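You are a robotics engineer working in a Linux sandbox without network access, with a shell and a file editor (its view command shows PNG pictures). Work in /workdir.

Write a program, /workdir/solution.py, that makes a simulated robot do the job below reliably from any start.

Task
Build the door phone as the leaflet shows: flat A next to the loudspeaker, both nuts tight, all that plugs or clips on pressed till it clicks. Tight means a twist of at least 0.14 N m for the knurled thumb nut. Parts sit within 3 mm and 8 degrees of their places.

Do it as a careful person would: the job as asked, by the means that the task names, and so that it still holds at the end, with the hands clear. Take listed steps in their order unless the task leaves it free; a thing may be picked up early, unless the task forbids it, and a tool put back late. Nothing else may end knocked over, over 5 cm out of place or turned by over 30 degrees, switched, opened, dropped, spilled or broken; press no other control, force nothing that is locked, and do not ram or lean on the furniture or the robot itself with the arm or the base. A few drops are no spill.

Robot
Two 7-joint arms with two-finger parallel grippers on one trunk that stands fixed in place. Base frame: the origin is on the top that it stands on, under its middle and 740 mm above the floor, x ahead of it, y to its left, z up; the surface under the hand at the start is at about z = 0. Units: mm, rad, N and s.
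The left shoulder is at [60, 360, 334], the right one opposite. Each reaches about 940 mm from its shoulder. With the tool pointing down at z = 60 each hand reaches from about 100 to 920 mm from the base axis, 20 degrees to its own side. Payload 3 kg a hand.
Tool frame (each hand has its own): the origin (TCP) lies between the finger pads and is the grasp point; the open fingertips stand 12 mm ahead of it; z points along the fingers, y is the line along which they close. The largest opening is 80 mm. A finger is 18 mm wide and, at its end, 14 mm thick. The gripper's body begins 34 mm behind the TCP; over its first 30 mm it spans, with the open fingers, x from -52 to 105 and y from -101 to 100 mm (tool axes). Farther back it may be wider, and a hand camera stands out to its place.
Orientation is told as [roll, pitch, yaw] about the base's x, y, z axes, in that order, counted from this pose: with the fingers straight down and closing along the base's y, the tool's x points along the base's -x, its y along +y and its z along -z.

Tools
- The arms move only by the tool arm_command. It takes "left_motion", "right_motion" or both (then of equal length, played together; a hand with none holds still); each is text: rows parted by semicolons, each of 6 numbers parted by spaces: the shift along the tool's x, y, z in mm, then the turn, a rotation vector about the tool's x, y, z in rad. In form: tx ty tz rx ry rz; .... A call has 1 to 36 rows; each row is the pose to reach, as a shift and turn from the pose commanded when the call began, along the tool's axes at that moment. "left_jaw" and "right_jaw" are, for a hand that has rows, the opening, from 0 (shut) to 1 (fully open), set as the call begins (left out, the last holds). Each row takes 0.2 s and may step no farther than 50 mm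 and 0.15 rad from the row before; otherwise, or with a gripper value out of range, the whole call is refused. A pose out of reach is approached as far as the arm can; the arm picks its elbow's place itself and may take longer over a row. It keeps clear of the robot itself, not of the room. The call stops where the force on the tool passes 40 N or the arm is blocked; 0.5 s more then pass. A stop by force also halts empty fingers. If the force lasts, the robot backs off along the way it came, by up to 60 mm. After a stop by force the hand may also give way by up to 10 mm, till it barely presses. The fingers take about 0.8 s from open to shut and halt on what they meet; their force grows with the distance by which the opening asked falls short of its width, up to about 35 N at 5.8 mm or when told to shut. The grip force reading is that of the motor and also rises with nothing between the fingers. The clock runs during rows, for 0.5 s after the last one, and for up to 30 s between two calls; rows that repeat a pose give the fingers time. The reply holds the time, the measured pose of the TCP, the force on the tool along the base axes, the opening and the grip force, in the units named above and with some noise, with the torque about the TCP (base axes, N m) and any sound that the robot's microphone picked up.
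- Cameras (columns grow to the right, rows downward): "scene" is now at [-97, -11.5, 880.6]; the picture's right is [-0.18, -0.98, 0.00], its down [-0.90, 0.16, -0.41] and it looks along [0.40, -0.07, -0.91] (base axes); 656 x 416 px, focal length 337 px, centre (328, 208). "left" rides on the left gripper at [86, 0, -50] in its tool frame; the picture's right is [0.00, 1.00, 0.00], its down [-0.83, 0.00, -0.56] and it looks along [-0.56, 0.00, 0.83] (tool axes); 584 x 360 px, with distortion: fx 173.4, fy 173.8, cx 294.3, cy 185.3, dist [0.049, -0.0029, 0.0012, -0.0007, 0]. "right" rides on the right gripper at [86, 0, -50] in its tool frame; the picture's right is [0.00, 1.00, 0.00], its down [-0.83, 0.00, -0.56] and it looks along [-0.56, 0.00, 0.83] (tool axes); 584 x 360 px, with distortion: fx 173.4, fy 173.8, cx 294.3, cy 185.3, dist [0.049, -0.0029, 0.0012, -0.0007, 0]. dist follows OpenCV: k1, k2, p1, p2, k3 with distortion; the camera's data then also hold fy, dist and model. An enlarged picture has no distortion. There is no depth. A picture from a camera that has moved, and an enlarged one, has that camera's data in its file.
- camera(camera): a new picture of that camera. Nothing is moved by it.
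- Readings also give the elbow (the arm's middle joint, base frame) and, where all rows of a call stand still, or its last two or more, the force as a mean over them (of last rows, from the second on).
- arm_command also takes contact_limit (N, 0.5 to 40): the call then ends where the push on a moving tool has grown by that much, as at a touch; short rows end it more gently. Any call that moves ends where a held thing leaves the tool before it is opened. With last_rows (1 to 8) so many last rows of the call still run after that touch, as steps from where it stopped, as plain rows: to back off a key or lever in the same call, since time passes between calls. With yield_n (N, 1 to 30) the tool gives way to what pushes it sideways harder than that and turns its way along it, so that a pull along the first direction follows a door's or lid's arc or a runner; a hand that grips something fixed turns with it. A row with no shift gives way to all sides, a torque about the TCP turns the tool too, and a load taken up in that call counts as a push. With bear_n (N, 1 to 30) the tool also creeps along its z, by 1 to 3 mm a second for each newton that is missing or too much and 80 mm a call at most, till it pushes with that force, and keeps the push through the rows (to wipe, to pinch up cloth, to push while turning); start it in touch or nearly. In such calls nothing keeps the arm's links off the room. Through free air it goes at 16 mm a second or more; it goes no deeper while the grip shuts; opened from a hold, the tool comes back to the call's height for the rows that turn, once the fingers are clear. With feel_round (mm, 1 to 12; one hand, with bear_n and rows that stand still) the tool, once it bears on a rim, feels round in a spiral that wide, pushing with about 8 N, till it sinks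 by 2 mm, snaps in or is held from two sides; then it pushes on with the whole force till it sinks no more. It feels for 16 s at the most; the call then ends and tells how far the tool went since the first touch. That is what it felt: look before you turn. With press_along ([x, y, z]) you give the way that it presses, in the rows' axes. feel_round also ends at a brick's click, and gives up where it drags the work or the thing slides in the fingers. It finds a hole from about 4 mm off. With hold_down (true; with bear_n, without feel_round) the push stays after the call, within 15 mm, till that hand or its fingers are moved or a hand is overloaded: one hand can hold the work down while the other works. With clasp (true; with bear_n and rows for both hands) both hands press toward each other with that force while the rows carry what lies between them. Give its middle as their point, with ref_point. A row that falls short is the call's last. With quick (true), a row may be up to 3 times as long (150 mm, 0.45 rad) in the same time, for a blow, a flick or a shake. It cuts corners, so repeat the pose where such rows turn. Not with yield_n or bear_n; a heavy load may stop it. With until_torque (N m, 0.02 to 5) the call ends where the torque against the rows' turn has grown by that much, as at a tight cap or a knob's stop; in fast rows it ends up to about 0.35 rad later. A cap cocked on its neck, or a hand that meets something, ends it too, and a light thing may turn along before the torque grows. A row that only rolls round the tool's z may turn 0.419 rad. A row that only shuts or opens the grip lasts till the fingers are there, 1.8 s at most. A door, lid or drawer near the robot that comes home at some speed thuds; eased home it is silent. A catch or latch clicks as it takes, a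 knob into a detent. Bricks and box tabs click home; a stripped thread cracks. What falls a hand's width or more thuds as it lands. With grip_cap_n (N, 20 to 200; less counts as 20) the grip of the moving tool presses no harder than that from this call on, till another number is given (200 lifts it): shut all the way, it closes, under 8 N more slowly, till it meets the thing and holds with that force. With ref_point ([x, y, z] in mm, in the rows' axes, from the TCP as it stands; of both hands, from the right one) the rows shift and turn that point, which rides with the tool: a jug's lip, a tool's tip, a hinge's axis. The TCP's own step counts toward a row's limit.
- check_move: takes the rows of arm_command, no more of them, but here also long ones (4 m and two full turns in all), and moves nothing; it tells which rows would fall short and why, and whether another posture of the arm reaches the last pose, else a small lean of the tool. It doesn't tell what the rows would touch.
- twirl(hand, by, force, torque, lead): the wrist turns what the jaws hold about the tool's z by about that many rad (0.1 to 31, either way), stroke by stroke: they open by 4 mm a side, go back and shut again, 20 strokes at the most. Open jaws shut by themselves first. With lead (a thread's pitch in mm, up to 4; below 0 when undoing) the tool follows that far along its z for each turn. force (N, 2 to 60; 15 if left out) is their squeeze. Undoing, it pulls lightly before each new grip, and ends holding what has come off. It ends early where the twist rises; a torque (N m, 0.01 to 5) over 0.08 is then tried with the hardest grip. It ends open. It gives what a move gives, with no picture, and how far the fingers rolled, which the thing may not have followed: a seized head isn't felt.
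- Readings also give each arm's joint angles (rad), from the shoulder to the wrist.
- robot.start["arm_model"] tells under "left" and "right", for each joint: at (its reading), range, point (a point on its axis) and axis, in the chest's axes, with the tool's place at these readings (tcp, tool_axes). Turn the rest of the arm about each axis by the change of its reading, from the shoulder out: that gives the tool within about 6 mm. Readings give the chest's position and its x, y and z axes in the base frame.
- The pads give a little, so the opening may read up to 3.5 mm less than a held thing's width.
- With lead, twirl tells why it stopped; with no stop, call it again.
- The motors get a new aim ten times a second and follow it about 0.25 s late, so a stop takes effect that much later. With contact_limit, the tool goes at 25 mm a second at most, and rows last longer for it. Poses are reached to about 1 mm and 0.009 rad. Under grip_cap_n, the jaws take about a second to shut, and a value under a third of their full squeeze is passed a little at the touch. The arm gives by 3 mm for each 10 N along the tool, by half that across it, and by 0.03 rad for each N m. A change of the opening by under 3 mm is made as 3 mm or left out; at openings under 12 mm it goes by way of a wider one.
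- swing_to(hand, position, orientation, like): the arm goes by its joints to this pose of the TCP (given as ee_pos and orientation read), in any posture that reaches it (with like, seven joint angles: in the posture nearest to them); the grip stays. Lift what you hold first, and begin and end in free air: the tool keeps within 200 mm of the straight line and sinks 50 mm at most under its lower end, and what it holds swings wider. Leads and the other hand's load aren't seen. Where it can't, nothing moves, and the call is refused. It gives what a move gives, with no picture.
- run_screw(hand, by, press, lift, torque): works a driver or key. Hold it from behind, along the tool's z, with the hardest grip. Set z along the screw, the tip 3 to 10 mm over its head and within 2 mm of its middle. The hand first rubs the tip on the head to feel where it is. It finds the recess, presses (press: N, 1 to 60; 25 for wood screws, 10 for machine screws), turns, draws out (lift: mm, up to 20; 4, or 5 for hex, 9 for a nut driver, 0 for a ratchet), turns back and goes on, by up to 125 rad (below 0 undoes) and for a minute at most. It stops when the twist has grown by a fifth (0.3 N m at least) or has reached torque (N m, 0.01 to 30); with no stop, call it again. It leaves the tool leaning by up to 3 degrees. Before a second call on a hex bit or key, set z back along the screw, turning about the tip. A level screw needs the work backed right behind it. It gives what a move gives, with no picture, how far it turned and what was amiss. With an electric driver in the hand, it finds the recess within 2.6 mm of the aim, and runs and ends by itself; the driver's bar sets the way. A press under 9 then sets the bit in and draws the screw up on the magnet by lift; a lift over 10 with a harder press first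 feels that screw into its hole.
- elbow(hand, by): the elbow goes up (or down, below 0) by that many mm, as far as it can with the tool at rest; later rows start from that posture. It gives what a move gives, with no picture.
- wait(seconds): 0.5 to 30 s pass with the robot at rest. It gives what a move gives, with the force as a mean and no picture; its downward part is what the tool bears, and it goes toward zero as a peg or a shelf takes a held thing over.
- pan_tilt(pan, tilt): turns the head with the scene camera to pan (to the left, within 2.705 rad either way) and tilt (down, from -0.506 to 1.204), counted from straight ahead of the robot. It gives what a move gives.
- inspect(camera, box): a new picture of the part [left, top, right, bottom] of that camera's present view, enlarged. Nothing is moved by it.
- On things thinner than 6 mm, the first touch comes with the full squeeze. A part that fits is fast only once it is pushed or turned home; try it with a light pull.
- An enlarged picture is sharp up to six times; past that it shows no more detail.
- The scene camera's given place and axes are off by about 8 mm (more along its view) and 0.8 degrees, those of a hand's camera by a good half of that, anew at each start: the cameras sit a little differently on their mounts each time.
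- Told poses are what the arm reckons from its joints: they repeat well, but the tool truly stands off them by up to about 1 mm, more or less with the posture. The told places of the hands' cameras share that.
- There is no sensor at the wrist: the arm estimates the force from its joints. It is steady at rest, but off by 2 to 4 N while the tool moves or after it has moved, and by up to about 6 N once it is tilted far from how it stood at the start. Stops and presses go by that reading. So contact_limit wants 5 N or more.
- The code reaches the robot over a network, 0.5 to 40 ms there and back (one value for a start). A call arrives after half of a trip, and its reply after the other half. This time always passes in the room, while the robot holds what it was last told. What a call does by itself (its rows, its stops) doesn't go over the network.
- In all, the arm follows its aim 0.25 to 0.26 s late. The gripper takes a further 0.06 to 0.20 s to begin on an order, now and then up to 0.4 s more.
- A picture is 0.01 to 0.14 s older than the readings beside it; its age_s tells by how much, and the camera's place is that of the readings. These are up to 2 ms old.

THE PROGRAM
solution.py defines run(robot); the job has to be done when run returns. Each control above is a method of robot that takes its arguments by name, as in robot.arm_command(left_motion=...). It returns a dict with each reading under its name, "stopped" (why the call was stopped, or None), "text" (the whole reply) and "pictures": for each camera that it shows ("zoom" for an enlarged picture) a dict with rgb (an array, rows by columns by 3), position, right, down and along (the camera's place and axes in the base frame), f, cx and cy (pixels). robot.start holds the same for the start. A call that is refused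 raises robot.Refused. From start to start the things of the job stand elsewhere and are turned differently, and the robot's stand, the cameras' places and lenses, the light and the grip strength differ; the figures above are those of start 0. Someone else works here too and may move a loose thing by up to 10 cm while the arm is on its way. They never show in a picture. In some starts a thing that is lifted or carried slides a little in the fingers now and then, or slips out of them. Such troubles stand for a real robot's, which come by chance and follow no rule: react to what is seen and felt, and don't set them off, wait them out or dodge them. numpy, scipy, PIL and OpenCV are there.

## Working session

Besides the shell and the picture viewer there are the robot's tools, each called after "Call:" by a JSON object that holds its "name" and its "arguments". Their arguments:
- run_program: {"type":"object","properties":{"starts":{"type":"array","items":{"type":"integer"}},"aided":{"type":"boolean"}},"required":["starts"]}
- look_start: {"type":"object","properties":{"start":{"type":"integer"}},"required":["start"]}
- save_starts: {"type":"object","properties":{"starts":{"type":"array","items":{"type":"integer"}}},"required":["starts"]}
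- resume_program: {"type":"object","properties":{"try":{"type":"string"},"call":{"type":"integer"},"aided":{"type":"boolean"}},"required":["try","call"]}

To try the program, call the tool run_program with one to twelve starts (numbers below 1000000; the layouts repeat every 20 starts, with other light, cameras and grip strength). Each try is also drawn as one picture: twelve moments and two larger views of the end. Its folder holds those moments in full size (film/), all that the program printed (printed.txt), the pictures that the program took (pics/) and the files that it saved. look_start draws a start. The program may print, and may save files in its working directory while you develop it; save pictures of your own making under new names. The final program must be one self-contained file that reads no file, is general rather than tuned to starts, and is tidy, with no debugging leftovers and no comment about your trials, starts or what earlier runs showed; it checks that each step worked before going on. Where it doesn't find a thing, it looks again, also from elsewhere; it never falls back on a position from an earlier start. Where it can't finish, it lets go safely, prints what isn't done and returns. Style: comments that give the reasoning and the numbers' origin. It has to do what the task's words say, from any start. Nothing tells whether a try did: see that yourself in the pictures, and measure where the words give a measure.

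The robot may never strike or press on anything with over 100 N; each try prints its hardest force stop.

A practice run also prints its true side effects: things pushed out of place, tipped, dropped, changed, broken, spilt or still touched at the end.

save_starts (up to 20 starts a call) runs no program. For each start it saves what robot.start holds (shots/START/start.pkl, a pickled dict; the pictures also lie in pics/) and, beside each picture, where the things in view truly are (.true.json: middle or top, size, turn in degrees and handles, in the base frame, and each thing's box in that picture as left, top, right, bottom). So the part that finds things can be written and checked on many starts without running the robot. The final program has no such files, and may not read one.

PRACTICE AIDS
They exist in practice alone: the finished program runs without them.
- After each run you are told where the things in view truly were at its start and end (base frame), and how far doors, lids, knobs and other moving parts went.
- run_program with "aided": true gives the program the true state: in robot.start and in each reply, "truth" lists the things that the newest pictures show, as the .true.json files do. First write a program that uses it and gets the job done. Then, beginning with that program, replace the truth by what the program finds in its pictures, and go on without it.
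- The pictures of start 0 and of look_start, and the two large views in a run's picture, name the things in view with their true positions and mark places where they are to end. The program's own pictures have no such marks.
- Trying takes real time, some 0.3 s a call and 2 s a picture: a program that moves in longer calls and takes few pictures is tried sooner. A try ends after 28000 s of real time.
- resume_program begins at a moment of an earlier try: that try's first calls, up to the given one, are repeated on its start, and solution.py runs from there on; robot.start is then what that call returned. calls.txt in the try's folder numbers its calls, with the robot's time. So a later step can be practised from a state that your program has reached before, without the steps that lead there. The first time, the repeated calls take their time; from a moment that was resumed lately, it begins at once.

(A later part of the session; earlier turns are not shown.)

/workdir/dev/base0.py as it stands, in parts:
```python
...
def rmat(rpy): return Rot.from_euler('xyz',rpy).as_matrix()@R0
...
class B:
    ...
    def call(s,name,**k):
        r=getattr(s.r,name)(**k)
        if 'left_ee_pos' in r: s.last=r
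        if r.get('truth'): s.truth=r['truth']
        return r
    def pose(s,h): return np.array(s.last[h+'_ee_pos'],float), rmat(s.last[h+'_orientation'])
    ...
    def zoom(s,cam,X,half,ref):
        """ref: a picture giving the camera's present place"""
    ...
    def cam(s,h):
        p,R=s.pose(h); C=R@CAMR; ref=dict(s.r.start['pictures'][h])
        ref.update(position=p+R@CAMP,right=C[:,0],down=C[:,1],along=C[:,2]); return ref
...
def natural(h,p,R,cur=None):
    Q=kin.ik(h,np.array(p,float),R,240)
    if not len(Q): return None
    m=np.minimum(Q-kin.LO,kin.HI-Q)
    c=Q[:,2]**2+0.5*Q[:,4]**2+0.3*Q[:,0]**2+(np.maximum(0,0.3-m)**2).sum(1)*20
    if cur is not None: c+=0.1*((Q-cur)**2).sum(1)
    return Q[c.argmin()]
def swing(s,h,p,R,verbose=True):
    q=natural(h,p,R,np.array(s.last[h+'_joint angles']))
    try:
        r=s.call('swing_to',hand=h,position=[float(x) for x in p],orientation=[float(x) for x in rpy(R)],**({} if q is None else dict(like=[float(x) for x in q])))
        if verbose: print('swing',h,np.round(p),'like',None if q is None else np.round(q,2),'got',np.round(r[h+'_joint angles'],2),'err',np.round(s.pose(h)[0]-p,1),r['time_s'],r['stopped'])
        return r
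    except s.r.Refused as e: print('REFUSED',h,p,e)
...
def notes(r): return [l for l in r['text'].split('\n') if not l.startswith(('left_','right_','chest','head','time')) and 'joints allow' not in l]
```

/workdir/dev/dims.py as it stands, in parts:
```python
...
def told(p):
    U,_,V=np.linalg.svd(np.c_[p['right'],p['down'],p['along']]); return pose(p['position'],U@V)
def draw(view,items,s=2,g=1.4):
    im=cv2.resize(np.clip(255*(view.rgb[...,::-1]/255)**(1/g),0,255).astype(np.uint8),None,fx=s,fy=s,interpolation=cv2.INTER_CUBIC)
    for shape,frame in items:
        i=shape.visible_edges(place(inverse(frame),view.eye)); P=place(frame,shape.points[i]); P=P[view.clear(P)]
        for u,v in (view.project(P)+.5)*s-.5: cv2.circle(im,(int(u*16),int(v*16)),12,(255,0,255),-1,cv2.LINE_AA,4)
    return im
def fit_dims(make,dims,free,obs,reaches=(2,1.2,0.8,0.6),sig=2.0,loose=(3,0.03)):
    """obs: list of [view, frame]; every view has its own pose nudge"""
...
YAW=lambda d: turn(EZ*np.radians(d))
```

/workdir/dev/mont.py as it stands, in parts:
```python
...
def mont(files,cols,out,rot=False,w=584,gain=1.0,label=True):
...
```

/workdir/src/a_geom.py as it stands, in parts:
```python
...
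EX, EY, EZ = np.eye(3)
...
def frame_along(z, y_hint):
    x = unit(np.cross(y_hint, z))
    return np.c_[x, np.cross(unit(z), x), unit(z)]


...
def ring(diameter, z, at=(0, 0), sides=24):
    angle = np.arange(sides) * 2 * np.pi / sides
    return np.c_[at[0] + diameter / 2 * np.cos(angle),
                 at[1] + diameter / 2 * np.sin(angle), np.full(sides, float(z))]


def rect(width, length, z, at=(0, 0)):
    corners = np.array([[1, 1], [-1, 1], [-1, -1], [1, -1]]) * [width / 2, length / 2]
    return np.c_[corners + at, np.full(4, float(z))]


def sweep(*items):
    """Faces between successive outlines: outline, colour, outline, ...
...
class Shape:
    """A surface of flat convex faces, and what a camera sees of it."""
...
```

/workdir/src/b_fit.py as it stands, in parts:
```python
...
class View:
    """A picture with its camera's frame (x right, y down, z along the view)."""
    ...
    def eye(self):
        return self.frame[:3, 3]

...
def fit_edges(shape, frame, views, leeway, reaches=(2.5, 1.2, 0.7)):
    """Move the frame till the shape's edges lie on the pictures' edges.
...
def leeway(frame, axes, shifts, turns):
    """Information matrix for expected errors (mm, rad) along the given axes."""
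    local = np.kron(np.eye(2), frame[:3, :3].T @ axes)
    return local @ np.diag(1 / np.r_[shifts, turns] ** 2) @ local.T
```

```bash
cd /workdir && cat dev/dims.py dev/d_chassis.py dev/mont.py dev/rect.py; ls runs/004_start0 runs/008_start0 runs/008_start0/pics; python3 -c "
import pickle
s,t=pickle.load(open('runs/008_start0/survey.pkl','rb'))
for x in t: print(x)
"
```

```text
import sys,pickle; sys.path.insert(0,'/workdir/dev')
exec(open('/workdir/src/a_geom.py').read()+open('/workdir/src/b_fit.py').read())
def told(p):
    U,_,V=np.linalg.svd(np.c_[p['right'],p['down'],p['along']]); return pose(p['position'],U@V)
def draw(view,items,s=2,g=1.4):
    im=cv2.resize(np.clip(255*(view.rgb[...,::-1]/255)**(1/g),0,255).astype(np.uint8),None,fx=s,fy=s,interpolation=cv2.INTER_CUBIC)
    for shape,frame in items:
        i=shape.visible_edges(place(inverse(frame),view.eye)); P=place(frame,shape.points[i]); P=P[view.clear(P)]
        for u,v in (view.project(P)+.5)*s-.5: cv2.circle(im,(int(u*16),int(v*16)),12,(255,0,255),-1,cv2.LINE_AA,4)
    return im
def fit_dims(make,dims,free,obs,reaches=(2,1.2,0.8,0.6),sig=2.0,loose=(3,0.03)):
    """obs: list of [view, frame]; every view has its own pose nudge"""
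    d0=dict(dims)
    for reach in reaches:
        sh=make(**dims)
        for o in obs: o[1]=fit_edges(sh,o[1],[o[0]],leeway(o[1],np.eye(3),[loose[0]]*3,[loose[1]]*3),(reach,))[0]
        ms=[EdgeMatch(sh,o[1],o[0],reach) for o in obs]
        dP=[]
        for k in free:
            s2=make(**{**dims,k:dims[k]+0.01}); E=s2.ends[sh.edge]; dP.append((E[:,0]+sh.share[:,None]*(E[:,1]-E[:,0])-sh.points)/0.01)
        dP=np.array(dP); n=len(free); x=np.zeros(n+6*len(obs)); probes=np.diag([0.05]*3+[0.002]*3)
        for tol in reach*np.array([.8,.6,.45,.35,.3]):
            H=np.diag(np.r_[np.ones(n)/sig**2,np.tile([1/loose[0]**2]*3+[1/loose[1]**2]*3,len(obs))]); g=-H@x
            for j,(m,o) in enumerate(zip(ms,obs)):
                F=nudged(o[1],x[n+6*j:n+6*j+6]); P=m.points+np.tensordot(x[:n],dP[:,m.index],1); b=m.moved(place(F,P))
                J=np.zeros((len(P),len(x)))
                for k in range(n): J[:,k]=(m.moved(place(F,P+0.01*dP[k,m.index]))-b)/0.01
                for k in range(6): J[:,n+6*j+k]=(m.moved(place(nudged(F,probes[k]),P))-b)/probes[k,k]
                r,w=m.misses(place(F,P),tol); W=J.T*w/0.09; H+=W@J; g+=W@r
            x+=np.linalg.solve(H,g)
        for i,k in enumerate(free): dims[k]+=x[i]
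        for j,o in enumerate(obs): o[1]=nudged(o[1],x[n+6*j:n+6*j+6])
    sd=np.sqrt(np.diag(np.linalg.inv(H)))
    print(' '.join('%s=%.2f(%.2f)'%(k,dims[k],sd[i]) for i,k in enumerate(free)))
    return dims
YAW=lambda d: turn(EZ*np.radians(d))
from dims import *
import glob
S=pickle.load(open('/workdir/runs/004_start0/shots_a.pkl','rb'))
def chassis(z0,z1,W1,L1,cx,cw,ci,cz,sx,so,si,sz,p0,p1,p2,py,pw,pl,pi,pj,pz,by,bo,bi,bz,fx,fw,fl,fi,fj,fz,tx,td,tz,ud,uz,cl,cj,ch,cd):
    f=sweep(rect(284,66,0),'dark',rect(284,66,z0),'dark')+sweep(rect(W1,L1,z0),'dark',rect(W1,L1,z1),'dark')
    def sock(o,a,b,z,at):
        return sweep(o(*a,z1,at),'cream',o(*a,z,at),'cream',o(*[x+2*ch for x in b],z,at),'cream',o(*b,z-cd,at),'cream',o(*b,z1,at))
    f+=sock(rect,(cw,cl),(ci,cj),cz,(cx,0))+sock(ring,(so,),(si,),sz,(sx,0))+sock(rect,(fw,fl),(fi,fj),fz,(fx,0))
    for x in (p0,p1,p2): f+=sock(rect,(pw,pl),(pi,pj),pz,(x,py))+sock(ring,(bo,),(bi,),bz,(x,by))
    for x in (-tx,tx): f+=sweep(ring(td,z1,(x,0)),'dark',ring(td,tz,(x,0)),'dark')+sweep(ring(ud,tz,(x,0)),'steel',ring(ud,uz-2,(x,0)),'steel',ring(ud-2,uz,(x,0)),'steel')
    return Shape(f)
d=dict(z0=3,z1=8,W1=270,L1=52,cx=-90,cw=27,cl=27,ci=21,cj=21,cz=14,sx=-47,so=43,si=37,sz=14,p0=-7,p1=25,p2=57,py=9,pw=16,pl=28,pi=11,pj=23,pz=16,by=-15.5,bo=14.4,bi=8.4,bz=16,fx=93,fw=25,fl=33,fi=19,fj=27,fz=14,tx=122,td=9.5,tz=30,ud=5,uz=42,ch=1,cd=1.2)
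sh=chassis(**d)
obs=[]
F=pose([290,-70,9],YAW(-90))
for X,p in S[12:19]: obs.append([View(p,told(p)),F])
for s in (0,1,3):
    shots,T=pickle.load(open(f'/workdir/runs/008_start{s}/survey.pkl','rb'))
    c=[t for t in T if 'board' in t['name']][0]['centre']
    for tag,h,p,r in shots:
        if tag=='cal': obs.append([View(p,told(p)),pose([c[0]-50,c[1],9],YAW(-90))])
for o in obs:
    o[1],sc,_=fit_edges(sh,o[1],[o[0]],leeway(o[1],np.eye(3),[4,4,4],[.01]*3),(7,4,2,1)); print(round(sc,2),end=' ')
d=fit_dims(chassis,d,[k for k in d if k not in('tx',)],obs,(1.2,.8,.6,.5,.5))
for o in obs[:7]: print(np.round(step_between(F,o[1]),3))
sh=chassis(**d)
cv2.imwrite('/workdir/v/a.png',np.vstack([np.hstack([draw(obs[i][0],[(sh,obs[i][1])],1.5)[:536][::-1,::-1] for i in r]) for r in ((4,5),)]))
import sys,glob,cv2,numpy as np
def mont(files,cols,out,rot=False,w=584,gain=1.0,label=True):
    ims=[]
    for f in files:
        im=cv2.imread(f) if isinstance(f,str) else f
        if rot: im=im[::-1,::-1].copy()
        im=cv2.resize(im,(w,int(w*360/584)),interpolation=cv2.INTER_AREA if w<im.shape[1] else cv2.INTER_CUBIC)
        if gain!=1: im=(255*(im/255.)**(1/gain)).astype(np.uint8)
        if isinstance(f,str) and label: cv2.putText(im,f.split('/')[-1][:-4],(3,12),0,0.45,(0,255,255),1)
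        ims.append(im)
    while len(ims)%cols: ims.append(np.zeros_like(ims[0]))
    cv2.imwrite(out,np.vstack([np.hstack(ims[i:i+cols]) for i in range(0,len(ims),cols)]))
if __name__=='__main__':
    import argparse
    p=argparse.ArgumentParser(); p.add_argument('run'); p.add_argument('ids'); p.add_argument('-c',type=int,default=3); p.add_argument('-r',action='store_true'); p.add_argument('-w',type=int,default=584); p.add_argument('-g',type=float,default=1); p.add_argument('-o',default='v/a.png')
    a=p.parse_args(); d=glob.glob(f'runs/{int(a.run):03d}_*')[0]; ids=[]
    for t in a.ids.split(','):
        ids+=list(range(int(t.split('-')[0]),int(t.split('-')[-1])+1))
    fs=[f for i in ids for f in sorted(glob.glob(f'{d}/pics/{i:03d}_*.png'))]
    mont(fs,a.c,a.o,a.r,a.w,a.g)
import numpy as np,cv2,pickle
def proj(p,X):
    d=X-p['position']; a=d@p['along']; x=d@p['right']/a; y=d@p['down']/a
    if 'dist' in p:
        k1,k2,p1,p2,k3=p['dist']; r2=x*x+y*y; g=1+k1*r2+k2*r2**2+k3*r2**3
        x,y=x*g+2*p1*x*y+p2*(r2+2*x*x),y*g+p1*(r2+2*y*y)+2*p2*x*y
    return np.stack([p['cx']+p['f']*x,p['cy']+p.get('fy',p['f'])*y],-1)
def rect(p,o,ex,ey,xr,yr,s=8,grid=5,g=1.4):
    xs=np.arange(xr[0],xr[1],1/s); ys=np.arange(yr[1],yr[0],-1/s)
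    X=np.array(o,float)+xs[None,:,None]*np.array(ex,float)+ys[:,None,None]*np.array(ey,float)
    uv=proj(p,X).astype(np.float32)
    im=cv2.remap(np.ascontiguousarray(p['rgb'][...,::-1]),uv[...,0],uv[...,1],cv2.INTER_CUBIC)
    im=(255*(im/255.)**(1/g)).astype(np.uint8); ov=im.copy()
    for x in range(int(np.ceil(xr[0]/grid))*grid,int(xr[1]),grid):
        u=int(round((x-xr[0])*s)); cv2.line(ov,(u,0),(u,im.shape[0]),(0,255,255) if x%10==0 else (255,255,0),1)
    for y in range(int(np.ceil(yr[0]/grid))*grid,int(yr[1]),grid):
        v=int(round((yr[1]-y)*s)); cv2.line(ov,(0,v),(im.shape[1],v),(0,255,255) if y%10==0 else (255,255,0),1)
    im=cv2.addWeighted(im,0.75,ov,0.25,0)
    for x in range(int(np.ceil(xr[0]/10))*10,int(xr[1]),10): cv2.putText(im,str(x),(int((x-xr[0])*s)+1,10),0,0.35,(0,255,255),1)
    for y in range(int(np.ceil(yr[0]/10))*10,int(yr[1]),10): cv2.putText(im,str(y),(1,int((yr[1]-y)*s)-1),0,0.35,(0,255,255),1)
    return im
runs/004_start0:
calls.txt
film
film.png
pics
printed.txt
shots_a.pkl
solution.py

runs/008_start0:
calls.txt
film
film.png
pics
printed.txt
solution.py
survey.pkl

runs/008_start0/pics:
000_left.json
000_left.png
000_right.json
000_right.png
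000_scene.json
000_scene.png
003_zoom.json
003_zoom.png
006_zoom.json
006_zoom.png
008_zoom.json
008_zoom.png
011_zoom.json
011_zoom.png
012_zoom.json
012_zoom.png
013_zoom.json
013_zoom.png
014_zoom.json
014_zoom.png
015_left.json
015_left.png
018_zoom.json
018_zoom.png
021_zoom.json
021_zoom.png
023_zoom.json
023_zoom.png
026_zoom.json
026_zoom.png
027_zoom.json
027_zoom.png
028_zoom.json
028_zoom.png
029_zoom.json
029_zoom.png
030_right.json
030_right.png
{'name': 'round loudspeaker', 'centre': [256.0, 124.0, 17.0], 'size': [36.0, 36.0, 16.0], 'yaw': 19.0, 'tilt': 0, 'foot_top_z': [9.0, 25.0]}
{'name': 'red name plate', 'centre': [303.0, -411.0, 22.0], 'size': [14.0, 26.0, 25.0], 'yaw': -109.0, 'tilt': 0, 'foot_top_z': [9.0, 34.0]}
{'name': 'teal name plate', 'centre': [369.0, -93.0, 22.0], 'size': [14.0, 26.0, 25.0], 'yaw': -175.0, 'tilt': 0, 'foot_top_z': [9.0, 34.0]}
{'name': 'door phone cover', 'centre': [425.0, -70.0, 24.0], 'size': [276.0, 58.0, 30.0], 'yaw': -90.0, 'tilt': 0, 'foot_top_z': [9.0, 39.0]}
{'name': 'camera module', 'centre': [164.0, 95.0, 15.0], 'size': [30.0, 30.0, 29.0], 'yaw': 136.0, 'tilt': 0, 'foot_top_z': [0.0, 29.0]}
{'name': 'fob reader', 'centre': [159.0, 175.0, 10.0], 'size': [28.0, 40.0, 19.0], 'yaw': 102.0, 'tilt': 0, 'foot_top_z': [0.0, 19.0]}
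{'name': 'steel bell push', 'centre': [352.0, -262.0, 16.0], 'size': [13.0, 13.0, 26.0], 'yaw': 127.0, 'tilt': 90, 'foot_top_z': [9.0, 22.0]}
{'name': 'steel bell push', 'centre': [391.0, -353.0, 16.0], 'size': [13.0, 13.0, 26.0], 'yaw': -91.0, 'tilt': 90, 'foot_top_z': [9.0, 22.0]}
{'name': 'knurled thumb nut', 'centre': [366.0, -192.0, 17.0], 'size': [20.0, 20.0, 15.0], 'yaw': 179.0, 'tilt': 0, 'foot_top_z': [9.0, 24.0]}
{'name': 'knurled thumb nut', 'centre': [380.0, -313.0, 17.0], 'size': [20.0, 20.0, 15.0], 'yaw': -34.0, 'tilt': 0, 'foot_top_z': [9.0, 24.0]}
{'name': 'lens bezel', 'centre': [304.0, -495.0, 6.0], 'size': [26.0, 26.0, 12.0], 'yaw': 120.0, 'tilt': 0, 'foot_top_z': [0.0, 12.0]}
{'name': 'rain hood', 'centre': [383.0, 243.0, 35.0], 'size': [65.0, 65.0, 52.0], 'yaw': -55.0, 'tilt': 0, 'foot_top_z': [9.0, 61.0]}
{'name': 'door phone leaflet', 'centre': [583.0, -70.0, 133.0], 'size': [420.0, 193.0, 265.0], 'yaw': -90.0, 'tilt': 0, 'foot_top_z': [0.0, 265.0]}
{'name': 'green job board', 'centre': [340.0, -70.0, 9.0], 'size': [720.0, 270.0, 17.0], 'yaw': -90.0, 'tilt': 0, 'foot_top_z': [0.0, 17.0]}
{'name': 'door phone chassis', 'centre': [290.0, -70.0, 30.0], 'size': [284.0, 66.0, 42.0], 'yaw': -90.0, 'tilt': 0, 'foot_top_z': [9.0, 51.0]}
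{'name': 'orange t-shirt', 'centre': [411.0, 419.0, 46.0], 'corners': [[316.0, 499.0, 5.0], [293.0, 373.0, 10.0], [497.0, 332.0, 67.0], [514.0, 514.0, 15.0]], 'top_z': 141.0, 'own_corners': [[455.0, 518.0, 2.0], [435.0, 485.0, 1.0], [371.0, 515.0, 30.0], [386.0, 516.0, 4.0]], 'lies_open': 0.12, 'neck': [389.0, 360.0, 78.0]}
{'name': 'yellow name plate', 'centre': [243.0, -424.0, 22.0], 'size': [14.0, 26.0, 25.0], 'yaw': -115.0, 'tilt': 0, 'foot_top_z': [9.0, 34.0]}
{'name': 'steel bell push', 'centre': [171.0, -490.0, 7.0], 'size': [13.0, 13.0, 26.0], 'yaw': 1.0, 'tilt': 90, 'foot_top_z': [0.0, 13.0]}
```

View /workdir/start0/pics/000_scene.png

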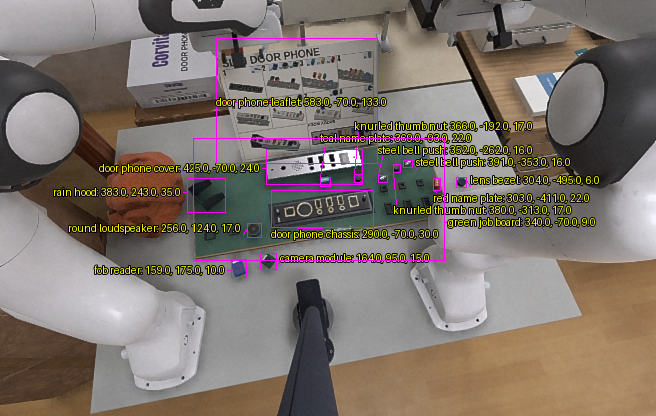

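```bash
cd /workdir && python3 - <<'E'
import pickle,sys; sys.path.insert(0,'dev')
import mont, numpy as np
S=pickle.load(open('runs/004_start0/shots_a.pkl','rb'))
ids=[0,1,3,4,5,6,7,8,19,20,25,26,28,29,31,32]
ims=[np.ascontiguousarray(S[i][1]['rgb'][...,::-1]) for i in ids]
mont.mont(ims,4,'v/a.png',True,460,1.4)
E
```

```text
(no output)
```

View /workdir/v/a.png

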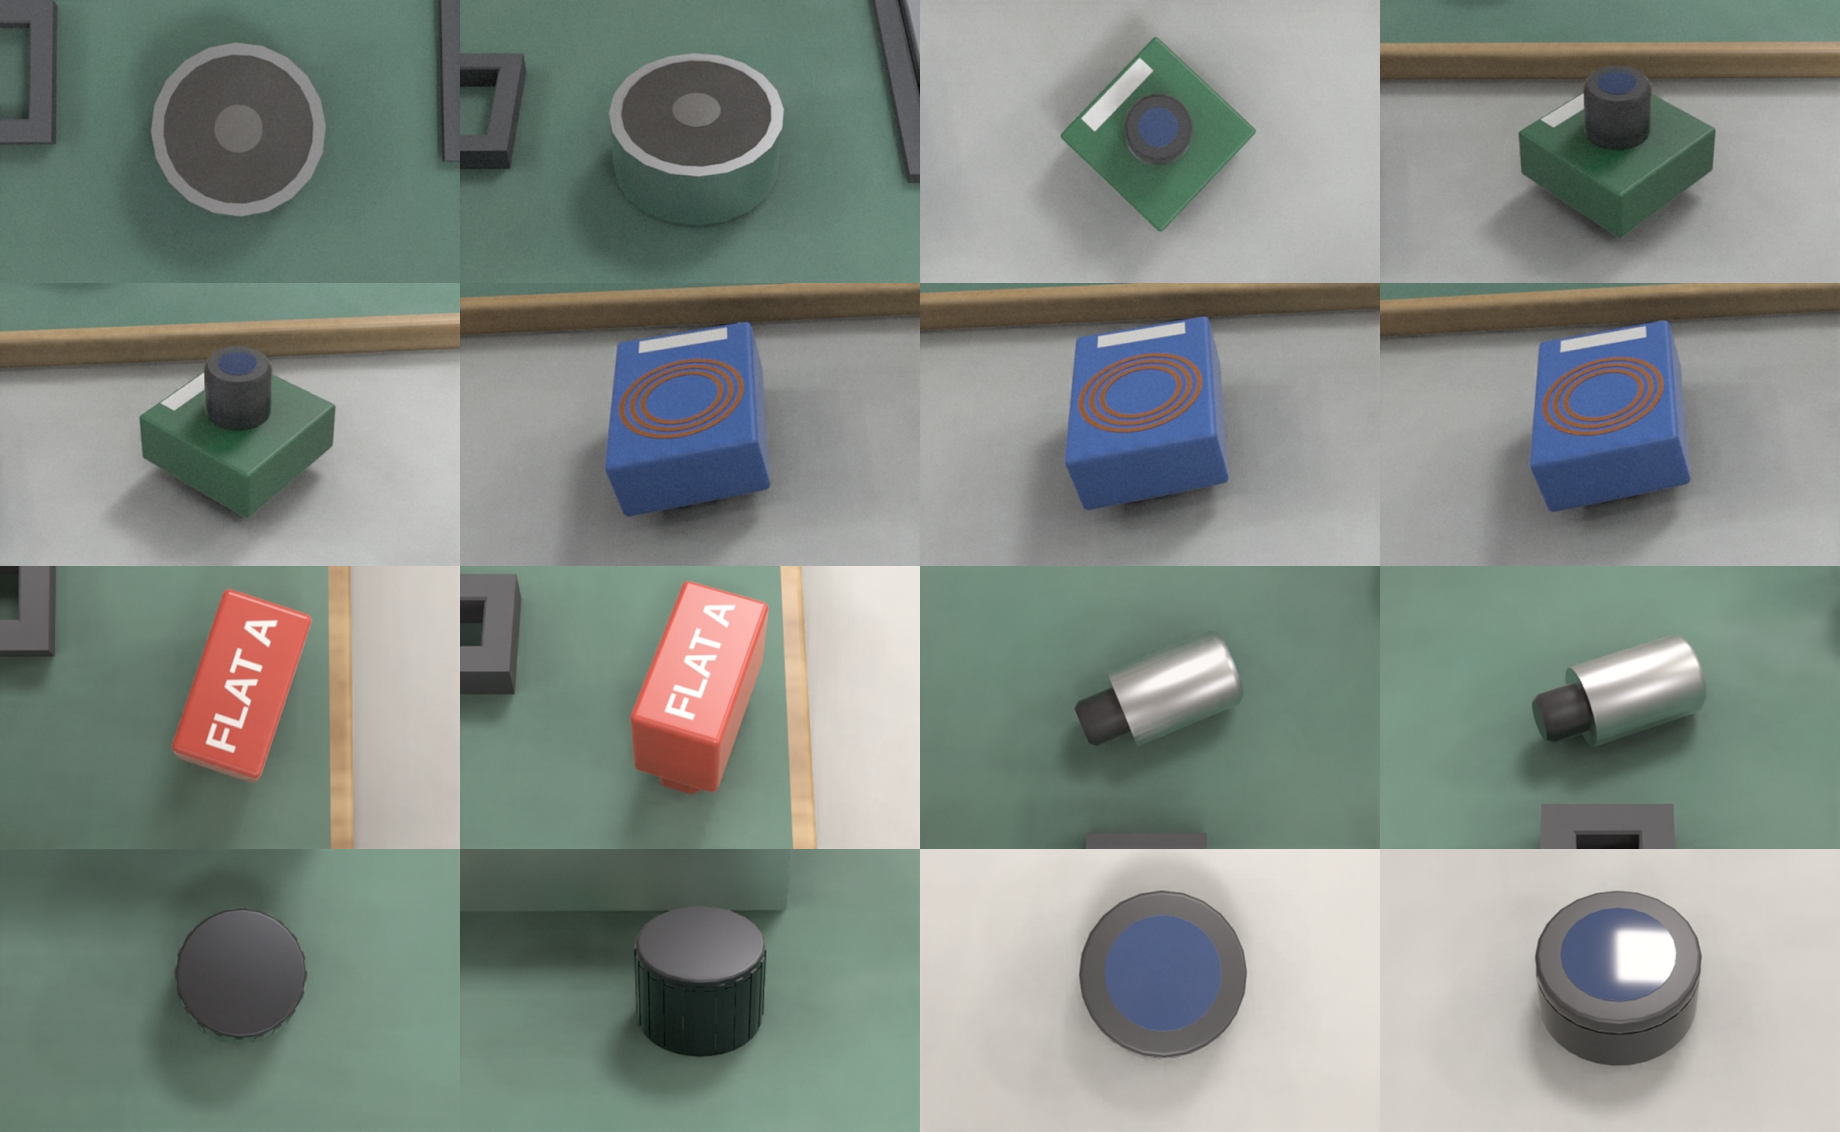

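```bash
cd /workdir && cat > dev/xb.py <<'E'
# scratch helper for physics experiments
import sys,pickle; sys.path.insert(0,'/workdir/dev')
import base0
from base0 import rmat,notes
class X(base0.B):
    def __init__(s,robot):
        super().__init__(robot); s.shots=[]; s.all={}
    def show(s,tag,h,r):
        p,R=s.pose(h)
        print(tag,np.round(p,1),'F',r.get(h+'_wrist_force'),'Tq',r.get(h+'_torque'),'w',r[h+'_gripper_width'],r[h+'_gripper_force'],'t',r['time_s'],'|',r['stopped'],'|',' / '.join(notes(r))[:420])
    def mv(s,tag,h,*way,jaw=None,step=40,hold=0,**k):
        rows=s.rows(h,way,step) if way else []
        rows=rows+[rows[-1] if rows else np.zeros(6)]*hold
        a={h+'_motion':';'.join(' '.join('%.4f'%x for x in r) for r in rows)}
        if jaw is not None: a[h+'_jaw']=jaw/80
        r=s.call('arm_command',**a,**k)
        if tag: s.show(tag,h,r)
        return r
    def snap(s,tag,h,Xp,half):
        z=s.zoom(h,Xp,half,s.cam(h)); s.shots.append((tag,h,z,{k:v for k,v in s.last.items() if k not in('pictures','text','truth')},s.truth)); 
        pickle.dump(s.shots,open('shots.pkl','wb')); return z
import numpy as np
E
cat > dev/x1.py <<'E'
import sys; sys.path.insert(0,'/workdir/dev')
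from xb import *
def run(robot):
    b=X(robot); C=np.array([290,-70,0.]); h='left'
    def job(name,P,zb,grip,yaw0,yaw1,lx,w,press):
        R0=rmat([0,0,yaw0]); R1=rmat([0,0,yaw1])
        P=np.array([*P,zb+grip])
        b.swing(h,P+[0,0,70],R0,False)
        b.mv(None,h,(P+[0,0,20],R0),jaw=w+16)
        b.mv(name+' down',h,(P,R0),step=10)
        b.mv('grip',h,jaw=0,hold=2)
        b.mv('lift',h,(P+[0,0,80],R0))
        Q=C+[0,-lx,18.5+grip]
        b.swing(h,Q+[0,0,70],R1,False)
        b.mv('over',h,(Q+[0,0,22],R1),hold=1)
        b.snap(name,h,Q+[0,0,-grip+18],36)
        b.mv('touch',h,(Q+[0,0,-2],R1),step=5,contact_limit=6)
        b.snap(name,h,Q+[0,0,-grip+10],30)
        for f in press:
            b.mv('bear %d'%f,h,hold=6,bear_n=f)
        b.snap(name,h,Q+[0,0,-grip+10],30)
        b.mv('open',h,jaw=w+10,hold=2)
        b.mv('up',h,(Q+[0,0,70],R1))
        b.snap(name,h,Q+[0,0,-grip+10],40)
        print([t for t in b.truth if name in t['name']])
    job('camera',(164,95),0,20,np.radians(136-180),np.radians(-90-180+360)-np.pi*0,-90,30,(8,16,28))
    job('speaker',(256,124),9,19,0,np.pi/2,-48,36,(8,16,28))
E
python3 - <<'E'
import sys; sys.path.insert(0,'/workdir/dev')
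import base0,numpy as np
for y in (-44,90,-90,-224+360):
  print(y,base0.natural('left',[164,95,20],base0.rmat([0,0,np.radians(y)])),base0.natural('left',[290,20,40],base0.rmat([0,0,np.radians(y)])))
E
```

```text
-44 [ 0.83266163  0.30450762  0.05025562  2.83505528 -1.4133834   0.01525061
  1.52602937] [ 0.79011588  0.3108581   0.13575211  2.65433263 -0.22853024  0.18375829
  0.37630285]
90 [ 0.75420404  0.30785471  0.1221988   2.83101425 -1.43956531  0.03726494
 -2.40220293] [ 0.54336943  0.33445045  0.32378132  2.63521465 -0.51161465  0.2149626
 -3.36030837]
-90 [ 0.77462987  0.30684886  0.10344186  2.83196224 -1.43318411  0.03149243
  0.73559238] [ 0.80310526  0.31015862  0.1261574   2.65497686 -0.21285024  0.18280586
 -0.43808678]
136 [ 0.81616399  0.30509845  0.0653565   2.83411021 -1.41929081  0.01984691
 -1.61176594] [ 0.7858293   0.31110029  0.13892373  2.65411077 -0.23369099  0.18408766
 -2.76149247]
```

```bash
cd /workdir && python3 - <<'E'
s=open('dev/x1.py').read()
s=s.replace("np.radians(136-180),np.radians(-90-180+360)-np.pi*0","np.radians(-134),0").replace("19,0,np.pi/2","19,-np.pi/2,-np.pi/2")
s+="    job('fob',(159,175),0,20,np.radians(102-180),np.radians(-90-180+360),92,28,(8,16,28))\n".replace("np.radians(102-180),np.radians(-90-180+360),92,28","np.radians(102),np.radians(-90),92,40")
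open('dev/x1.py','w').write(s)
E
cp dev/x1.py solution.py
```

```text
(no output)
```

Call:
{"name": "run_program", "arguments": {"starts": [0], "aided": true}}

```text
start 0: the program ran to its end; ended at 65 s after 51 calls; force stops 1, the hardest at 40 N; side effects: slim base is still touched; slim reader is still touched; picture: runs/009_start0/film.png
truly, at the start (base frame, mm): round loudspeaker middle [256.0, 124.0, 17.0], turned 19.0 degrees; red name plate middle [303.0, -411.0, 22.0], turned -109.0 degrees; teal name plate middle [369.0, -93.0, 22.0], turned -175.0 degrees; door phone cover middle [425.0, -70.0, 24.0], turned -90.0 degrees; camera module middle [164.0, 95.0, 15.0], turned 136.0 degrees; fob reader middle [159.0, 175.0, 10.0], turned 102.0 degrees; steel bell push middle [352.0, -262.0, 16.0], turned 127.0 degrees; steel bell push middle [391.0, -353.0, 16.0], turned -91.0 degrees; knurled thumb nut middle [366.0, -192.0, 17.0], turned 179.0 degrees; knurled thumb nut middle [380.0, -313.0, 17.0], turned -34.0 degrees; lens bezel middle [304.0, -495.0, 6.0], turned 120.0 degrees; rain hood middle [383.0, 243.0, 35.0], turned -55.0 degrees; door phone leaflet middle [583.0, -70.0, 133.0], turned -90.0 degrees; green job board middle [340.0, -70.0, 9.0], turned -90.0 degrees; door phone chassis middle [290.0, -70.0, 30.0], turned -90.0 degrees
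truly, at the end (base frame, mm): round loudspeaker middle [281.0, 108.0, 17.0], turned 18.0 degrees; red name plate middle [303.0, -408.0, 22.0], turned -109.0 degrees; yellow name plate middle [243.0, -421.0, 22.0], turned -115.0 degrees; teal name plate middle [369.0, -90.0, 22.0], turned -175.0 degrees; door phone cover middle [425.0, -67.0, 24.0], turned -90.0 degrees; camera module middle [291.0, 21.0, 41.0], turned -90.0 degrees; fob reader middle [244.0, -54.0, 21.0], turned -141.0 degrees; steel bell push middle [351.0, -259.0, 16.0], turned -157.0 degrees; steel bell push middle [389.0, -351.0, 16.0], turned -164.0 degrees; knurled thumb nut middle [366.0, -189.0, 17.0], turned 178.0 degrees; knurled thumb nut middle [380.0, -310.0, 17.0], turned -34.0 degrees; lens bezel middle [304.0, -495.0, 6.0], turned 120.0 degrees; door phone chassis middle [291.0, -68.0, 30.0], turned -90.0 degrees; green job board middle [340.0, -67.0, 9.0], turned -90.0 degrees; door phone leaflet middle [583.0, -70.0, 133.0], turned -90.0 degrees
.9, 9.5, 29.0] Tq [0.08, 0.17, 0.1] w 45.0 0.7 t 40.0 | None | stops so far: 1, the hardest at 40 N
open [290.3 -22.1  31.3] F [-5.8, 9.3, 29.0] Tq [0.1, 0.19, 0.1] w 45.0 0.2 t 40.9 | None | stops so far: 1, the hardest at 40 N
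up [289.1 -21.3  98. ] F [0.5, -0.7, 0.5] Tq [0.05, 0.04, -0.15] w 45.0 0.2 t 41.9 | None | stops so far: 1, the hardest at 40 N
[{'name': 'round loudspeaker', 'centre': [281.0, 108.0, 17.0], 'size': [36.0, 36.0, 16.0], 'yaw': 18.0, 'tilt': 0, 'foot_top_z': [9.0, 25.0]}]
fob down [159.2 175.3  20.5] F [-0.7, 1.2, 1.1] Tq [-0.17, -0.08, 0.11] w 55.9 0.1 t 48.5 | None | stops so far: 1, the hardest at 40 N
grip [159.3 175.3  20.5] F [-0.5, 1.1, 1.0] Tq [-0.18, -0.06, 0.11] w 39.0 34.5 t 50.1 | None | stops so far: 1, the hardest at 40 N
lift [158.9 175.3  99.9] F [0.1, -0.3, -0.1] Tq [0.01, 0.01, -0.18] w 39.0 35.1 t 51.9 | None | stops so far: 1, the hardest at 40 N
REFUSED left [ 290.  -162.   108.5] it found no way there; nothing moved
over [235.1 -22.5  75.5] F [0.1, 0.3, 1.2] Tq [-0.06, 0.03, 0.03] w 39.0 35.0 t 55.2 | None | left hand out of reach, approached as far as the arm can: row 14 (row 14: joint 5, 6 at its end (1 is at the shoulder); short by 9.0 mm and 0.07 rad) / stops so far: 1, the hardest at 40 N
touch [239.1 -34.8  70.2] F [-0.6, 0.7, 0.9] Tq [-0.12, 0.0, 0.06] w 39.0 35.2 t 56.7 | None | left hand out of reach, approached as far as the arm can: row 4 (row 4: joint 5, 6 at its end (1 is at the shoulder); short by 6.0 mm and 0.035 rad) / stops so far: 1, the hardest at 40 N
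bear 8 [239.2 -34.4  58.3] F [2.0, 0.1, 2.7] Tq [-0.06, 0.13, 0.06] w 39.0 34.9 t 58.5 | None | stops so far: 1, the hardest at 40 N
bear 16 [239.3 -35.2  38. ] F [-0.7, 0.4, -0.2] Tq [-0.02, -0.08, 0.08] w 39.0 34.6 t 60.2 | None | stops so far: 1, the hardest at 40 N
bear 28 [239.3 -35.9  31.2] F [-4.4, 4.5, 24.0] Tq [-0.05, -0.08, 0.15] w 39.3 34.4 t 61.9 | None | stops so far: 1, the hardest at 40 N
open [239.2 -35.8  31.3] F [1.0, 0.1, 0.4] Tq [0.01, 0.1, 0.01] w 50.2 0.0 t 63.8 | None | stops so far: 1, the hardest at 40 N
up [246.6 -56.5  33.9] F [-5.3, 3.6, -3.7] Tq [0.14, 0.14, -0.14] w 49.1 0.0 t 64.8 | None | left hand out of reach, approached as far as the arm can: row 2 (row 2: joint 5, 6, 7 at its end (1 is at the shoulder); short by 7.0 mm and 0.052 rad) / stops so far: 1, the hardest at 40 N
[{'name': 'fob reader', 'centre': [244.0, -54.0, 21.0], 'size': [28.0, 40.0, 19.0], 'yaw': -141.0, 'tilt': 11, 'foot_top_z': [7.0, 34.0]}]
```

```bash
cd /workdir && head -24 runs/009_start0/printed.txt | cut -c1-420; ls runs/009_start0/pics | grep zoom.png | tr '\n' ' '; python3 dev/mont.py 9 1-36 -c 3 -r -g 1.3
```

```text
camera down [164.   95.1  19.6] F [0.1, 0.8, 2.8] Tq [-0.13, 0.07, 0.0] w 46.0 0.1 t 6.5 | None | 
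grip [164.   95.2  19.6] F [0.2, 0.7, 2.9] Tq [-0.13, 0.09, 0.0] w 29.1 35.0 t 7.6 | None | 
lift [163.8  95.1 100.3] F [1.4, -1.0, 0.6] Tq [0.13, 0.24, -0.13] w 29.1 35.2 t 8.7 | None | 
over [290.2  20.7  60.3] F [0.6, 0.1, 0.9] Tq [-0.03, 0.1, -0.03] w 29.1 34.6 t 14.5 | None | 
touch [290.5  19.5  52.2] F [-0.4, -1.0, 0.8] Tq [0.17, -0.02, 0.03] w 29.1 35.1 t 15.8 | stopped in row 4 (left hand): the force on the tool changed by as much as was asked; the commanded pose now lies on the row's line, as far along as the tool got | stopped in row 4 (left hand): the force on the tool changed by as much as was asked; the commanded pose now lies on the row's line, as far along as the tool got
bear 8 [290.4  19.5  52. ] F [-2.5, 0.8, 7.3] Tq [0.25, -0.06, 0.04] w 29.1 35.0 t 17.5 | None | 
bear 16 [290.4  19.3  51.7] F [-4.5, 4.4, 16.4] Tq [0.54, -0.06, 0.09] w 29.1 35.2 t 19.2 | None | 
bear 28 [290.3  19.3  51.6] F [-6.9, 6.8, 27.7] Tq [0.89, -0.08, 0.06] w 29.1 35.4 t 20.9 | None | 
open [290.5  17.3  51.8] F [-1.0, -4.5, 0.5] Tq [-0.02, -0.1, 0.07] w 39.5 0.1 t 23.0 | None | 
up [289.8  24.   97.5] F [-0.4, 1.2, -0.9] Tq [-0.1, -0.01, -0.17] w 40.0 0.1 t 23.9 | None | 
[{'name': 'camera module', 'centre': [290.0, 23.0, 41.0], 'size': [30.0, 30.0, 29.0], 'yaw': -90.0, 'tilt': 3, 'foot_top_z': [26.0, 56.0]}]
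speaker down [256.4 124.1  36.5] F [-6.0, 6.4, 26.1] Tq [0.08, -0.74, 0.04] w 51.5 0.1 t 29.0 | None | 
grip [258.4 124.6  36.8] F [-1.3, -0.6, 5.0] Tq [0.08, -0.23, -0.05] w 45.0 0.1 t 29.9 | stopped in row 1 (left hand): the force on the tool passed its limit at 40 N (the readings are from after the stop); the commanded pose is now the measured one | stops so far: 1, the hardest at 40 N / stopped in row 1 (left hand): the force on the tool passed its limit at 40 N (the readings are from after the stop); the commanded
lift [256.4 124.  107.5] F [0.3, -0.1, -0.5] Tq [0.09, -0.05, -0.16] w 45.0 0.1 t 30.8 | None | stops so far: 1, the hardest at 40 N
over [289.7 -21.6  59.6] F [-1.4, -0.1, 1.6] Tq [0.0, -0.13, 0.02] w 45.0 0.1 t 33.3 | None | stops so far: 1, the hardest at 40 N
touch [290.1 -21.7  35.7] F [1.4, -0.4, 1.9] Tq [0.08, 0.29, 0.13] w 45.0 0.1 t 34.9 | None | stops so far: 1, the hardest at 40 N
bear 8 [290.2 -22.   31.4] F [-2.1, 3.5, 9.7] Tq [0.0, 0.11, 0.11] w 45.0 0.2 t 36.6 | None | stops so far: 1, the hardest at 40 N
bear 16 [290.3 -22.   31.4] F [-3.2, 5.1, 15.1] Tq [0.03, 0.14, 0.11] w 45.0 0.1 t 38.3 | None | stops so far: 1, the hardest at 40 N
bear 28 [290.3 -22.1  31.3] F [-5.9, 9.5, 29.0] Tq [0.08, 0.17, 0.1] w 45.0 0.7 t 40.0 | None | stops so far: 1, the hardest at 40 N
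open [290.3 -22.1  31.3] F [-5.8, 9.3, 29.0] Tq [0.1, 0.19, 0.1] w 45.0 0.2 t 40.9 | None | stops so far: 1, the hardest at 40 N
up [289.1 -21.3  98. ] F [0.5, -0.7, 0.5] Tq [0.05, 0.04, -0.15] w 45.0 0.2 t 41.9 | None | stops so far: 1, the hardest at 40 N
[{'name': 'round loudspeaker', 'centre': [281.0, 108.0, 17.0], 'size': [36.0, 36.0, 16.0], 'yaw': 18.0, 'tilt': 0, 'foot_top_z': [9.0, 25.0]}]
fob down [159.2 175.3  20.5] F [-0.7, 1.2, 1.1] Tq [-0.17, -0.08, 0.11] w 55.9 0.1 t 48.5 | None | stops so far: 1, the hardest at 40 N
grip [159.3 175.3  20.5] F [-0.5, 1.1, 1.0] Tq [-0.18, -0.06, 0.11] w 39.0 34.5 t 50.1 | None | stops so far: 1, the hardest at 40 N
010_zoom.png 012_zoom.png 017_zoom.png 020_zoom.png 030_zoom.png 032_zoom.png 037_zoom.png 040_zoom.png 050_zoom.png 052_zoom.png 057_zoom.png 061_zoom.png 
```

View /workdir/v/a.png

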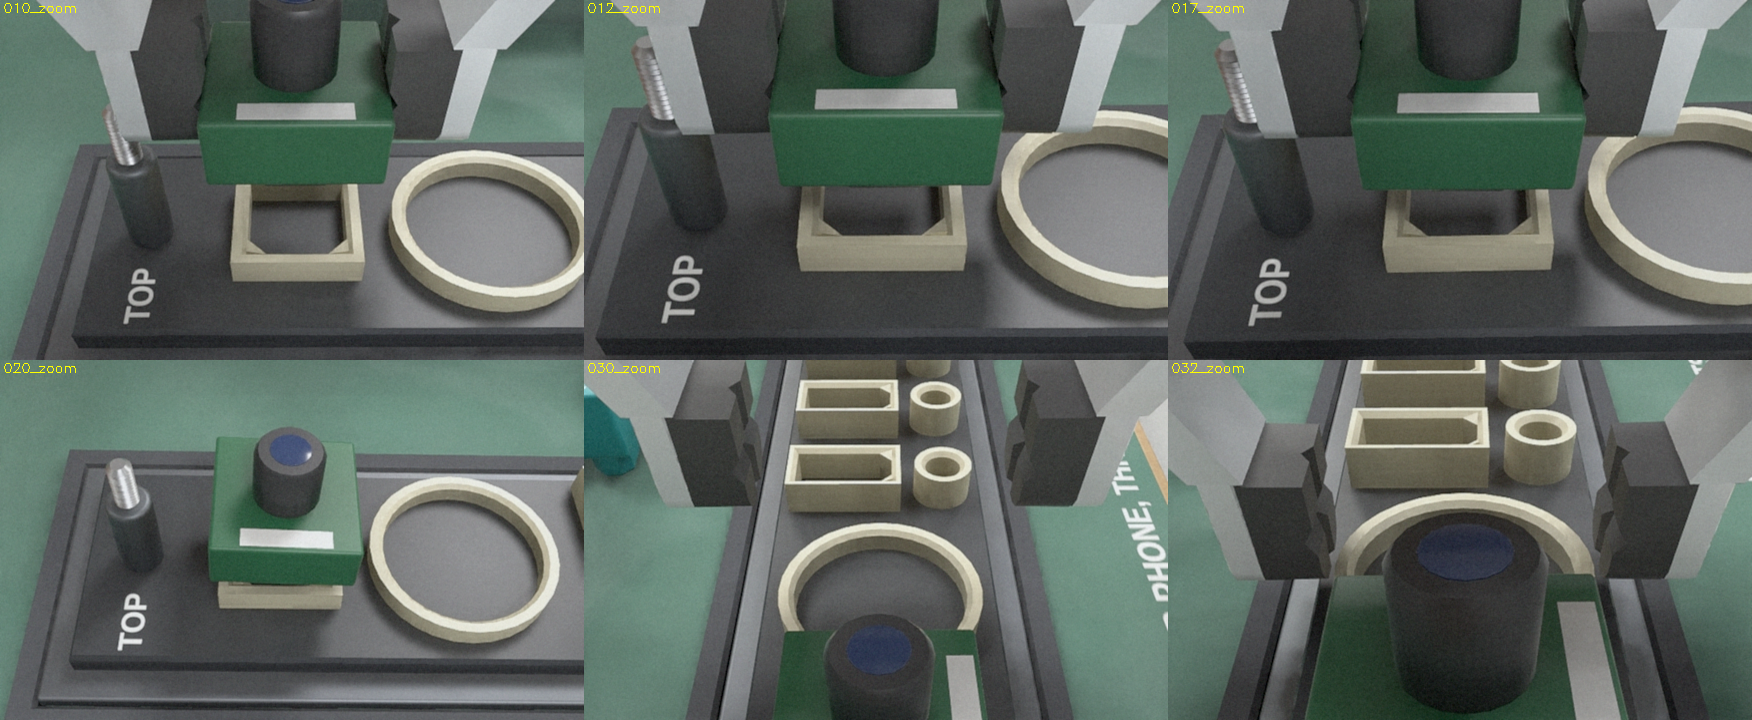

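```bash
cd /workdir
cd dev && cat > d_parts.py <<'E'
from dims import *
S=pickle.load(open('/workdir/runs/004_start0/shots_a.pkl','rb'))
def disc(d,z,c,at=(0,0)): return [(ring(d,z,at),c)]
def band(a,b,z,c): return sweep(ring(a,z),c,ring(b,z))
def camera(w,z0,z1,ld,lz,lc,gd,sw,sl,sy):
    return Shape(sweep(rect(20,20,0),'dark',rect(20,20,z0))+sweep('green',rect(w,w,z0),'green',rect(w,w,z1),'green')+sweep(ring(ld,z1),'dark',ring(ld,lz-lc),'dark',ring(ld-2*lc,lz),'dark',ring(gd,lz),'glass')+[(rect(sw,sl,z1+.1,(0,sy)),'white')],0.7)
def fob(w,l,z0,z1,sw,sl,sy,r0,r1,r2,t,ry):
    f=sweep(rect(18,26,0),'dark',rect(18,26,z0))+sweep('blue',rect(w,l,z0),'blue',rect(w,l,z1),'blue')+[(rect(sw,sl,z1+.1,(0,sy)),'white')]
    for r in (r0,r1,r2): f+=sweep(ring(r+t,z1+.1,(0,ry)),'copper',ring(r-t,z1+.1,(0,ry)))
    return Shape(f,0.7)
def speaker(d,h,a,b): return Shape(sweep(ring(d,0),'steel',ring(d,h),'grey',ring(a,h),'dark',ring(b,h),'grey'),0.7)
def plate(w,l,z0,z1,fw,fl): return Shape(sweep(rect(fw,fl,0),'red',rect(fw,fl,z0))+sweep('red',rect(w,l,z0),'red',rect(w,l,z1),'red'),0.7)
def push(d,z0,z1,c,s,e): return Shape(sweep('dark',ring(s-2*e,0),'dark',ring(s,e),'dark',ring(s,z0),'steel',ring(d,z0),'steel',ring(d,z1-c),'steel',ring(d-2*c,z1),'steel'),0.7)
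def nut(d,h,t): return Shape(sweep(ring(d,0),'dark',ring(d,h-1),'dark',ring(t,h),'dark'),0.7)
def bezel(d,h,c,g): return Shape(sweep(ring(d,0),'dark',ring(d,h-c),'dark',ring(d-2*c,h),'dark',ring(g,h),'glass'),0.7)
ims=[]
def do(make,d,ids,F,fixed=()):
    sh=make(**d); obs=[[View(S[i][1],told(S[i][1])),F] for i in ids]
    for o in obs: o[1],sc,_=fit_edges(sh,o[1],[o[0]],leeway(o[1],np.eye(3),[4,4,2],[.01,.01,.2]),(6,3,2,1)); print(round(sc,2),end=' ')
    d=fit_dims(make,d,[k for k in d if k not in fixed],obs,(1.5,1.2,.8,.6,.5),loose=(2,.01)); sh=make(**d)
    print([np.round(o[1][:3,3],1) for o in obs], obs[0][1][:3,2].round(3))
    ims.append(draw(obs[1][0],[(sh,obs[1][1])],1)[:356][::-1,::-1])
do(camera,dict(w=30,z0=6,z1=17,ld=14,lz=29,lc=1,gd=8,sw=20,sl=4,sy=-11),(3,4,5),pose([164,95,0],YAW(136)),('w','lz'))
do(fob,dict(w=28,l=40,z0=6,z1=19,sw=18,sl=4,sy=-16,r0=15,r1=19.5,r2=24,t=1,ry=0),(6,7,8),pose([159,175,0],YAW(102)),('w','l','z1'))
do(speaker,dict(d=36,h=16,a=31,b=10),(0,1,2),pose([256,124,9]),('d',))
do(plate,dict(w=14,l=26,z0=7.5,z1=25,fw=11,fl=23),(19,20,21),pose([303,-411,9],YAW(-109)),('l','z1'))
a=np.array([np.cos(-1.15),np.sin(-1.15),0]); X=np.array(S[25][0]); print(X)
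do(push,dict(d=13,z0=7.5,z1=26,c=1,s=8,e=1),(25,26,27),pose(np.r_[X[:2],15.5]-13*a,frame_along(a,EZ)),('z1',))
do(nut,dict(d=20,h=15,t=19),(28,29,30),pose([*S[28][0][:2],9]))
do(bezel,dict(d=26,h=12,c=1,g=18),(31,32,33),pose([304,-495,0]),('d',))
ims.append(ims[0]*0)
cv2.imwrite('/workdir/v/a.png',np.vstack([np.hstack([cv2.resize(i,(480,293)) for i in ims[k:k+4]]) for k in (0,4)]))
E
python3 d_parts.py
```

```text
0.75 0.66 0.67 z0=4.69(0.13) z1=16.59(0.09) ld=14.07(0.07) lc=0.81(0.08) gd=8.08(0.09) sw=18.19(0.16) sl=4.12(0.08) sy=-12.19(0.05)
[array([166. ,  92.7,  -0.2]), array([167.8,  93.2,  -0.9]), array([167.5,  92.9,  -0.8])] [-0.007  0.008  1.   ]
0.51 0.68 0.67 z0=5.32(0.09) sw=18.55(0.17) sl=4.22(0.09) sy=-16.89(0.07) r0=15.32(0.05) r1=19.47(0.05) r2=23.61(0.05) t=1.14(0.02) ry=2.62(0.06)
[array([163.4, 174.7,  -2.5]), array([164. , 175.2,  -1.7]), array([163.6, 174.6,  -2.2])] [-0.008  0.005  1.   ]
0.97 0.83 0.83 h=15.04(0.10) a=31.06(0.05) b=9.99(0.08)
[array([258.5, 121.9,  10.2]), array([256.4, 121.8,  11.2]), array([257.1, 121.8,  10.9])] [-0.025  0.002  1.   ]
0.93 0.88 0.88 w=13.91(0.06) z0=6.74(0.37) fw=11.02(0.78) fl=23.03(0.36)
[array([ 306.4, -412.2,    6.9]), array([ 309.1, -412.3,    3.1]), array([ 309.1, -412.4,    2.5])] [-0.04   0.014  0.999]
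[ 352. -262.   16.]
0.65 0.76 0.78 d=13.40(0.08) z0=7.18(0.07) c=0.08(0.12) s=7.99(0.09) e=0.91(0.15)
[array([ 349.7, -250.7,    7.2]), array([ 353.2, -250.8,   11.1]), array([ 353.5, -250. ,   11.7])] [ 0.385 -0.923  0.012]
0.86 0.92 0.92 d=20.17(0.13) h=14.74(0.13) t=19.39(0.14)
[array([ 369.7, -193.3,    6. ]), array([ 370.1, -193.3,    9.6]), array([ 369. , -188.4,    9. ])] [-0.061  0.002  0.998]
0.87 0.46 0.89 h=12.24(0.11) c=0.43(0.05) g=18.12(0.07)
[array([ 307.2, -496.2,   -4. ]), array([ 315.1, -496.2,  -15.8]), array([ 307.1, -490. ,   -0.6])] [-0.043  0.005  0.999]
```

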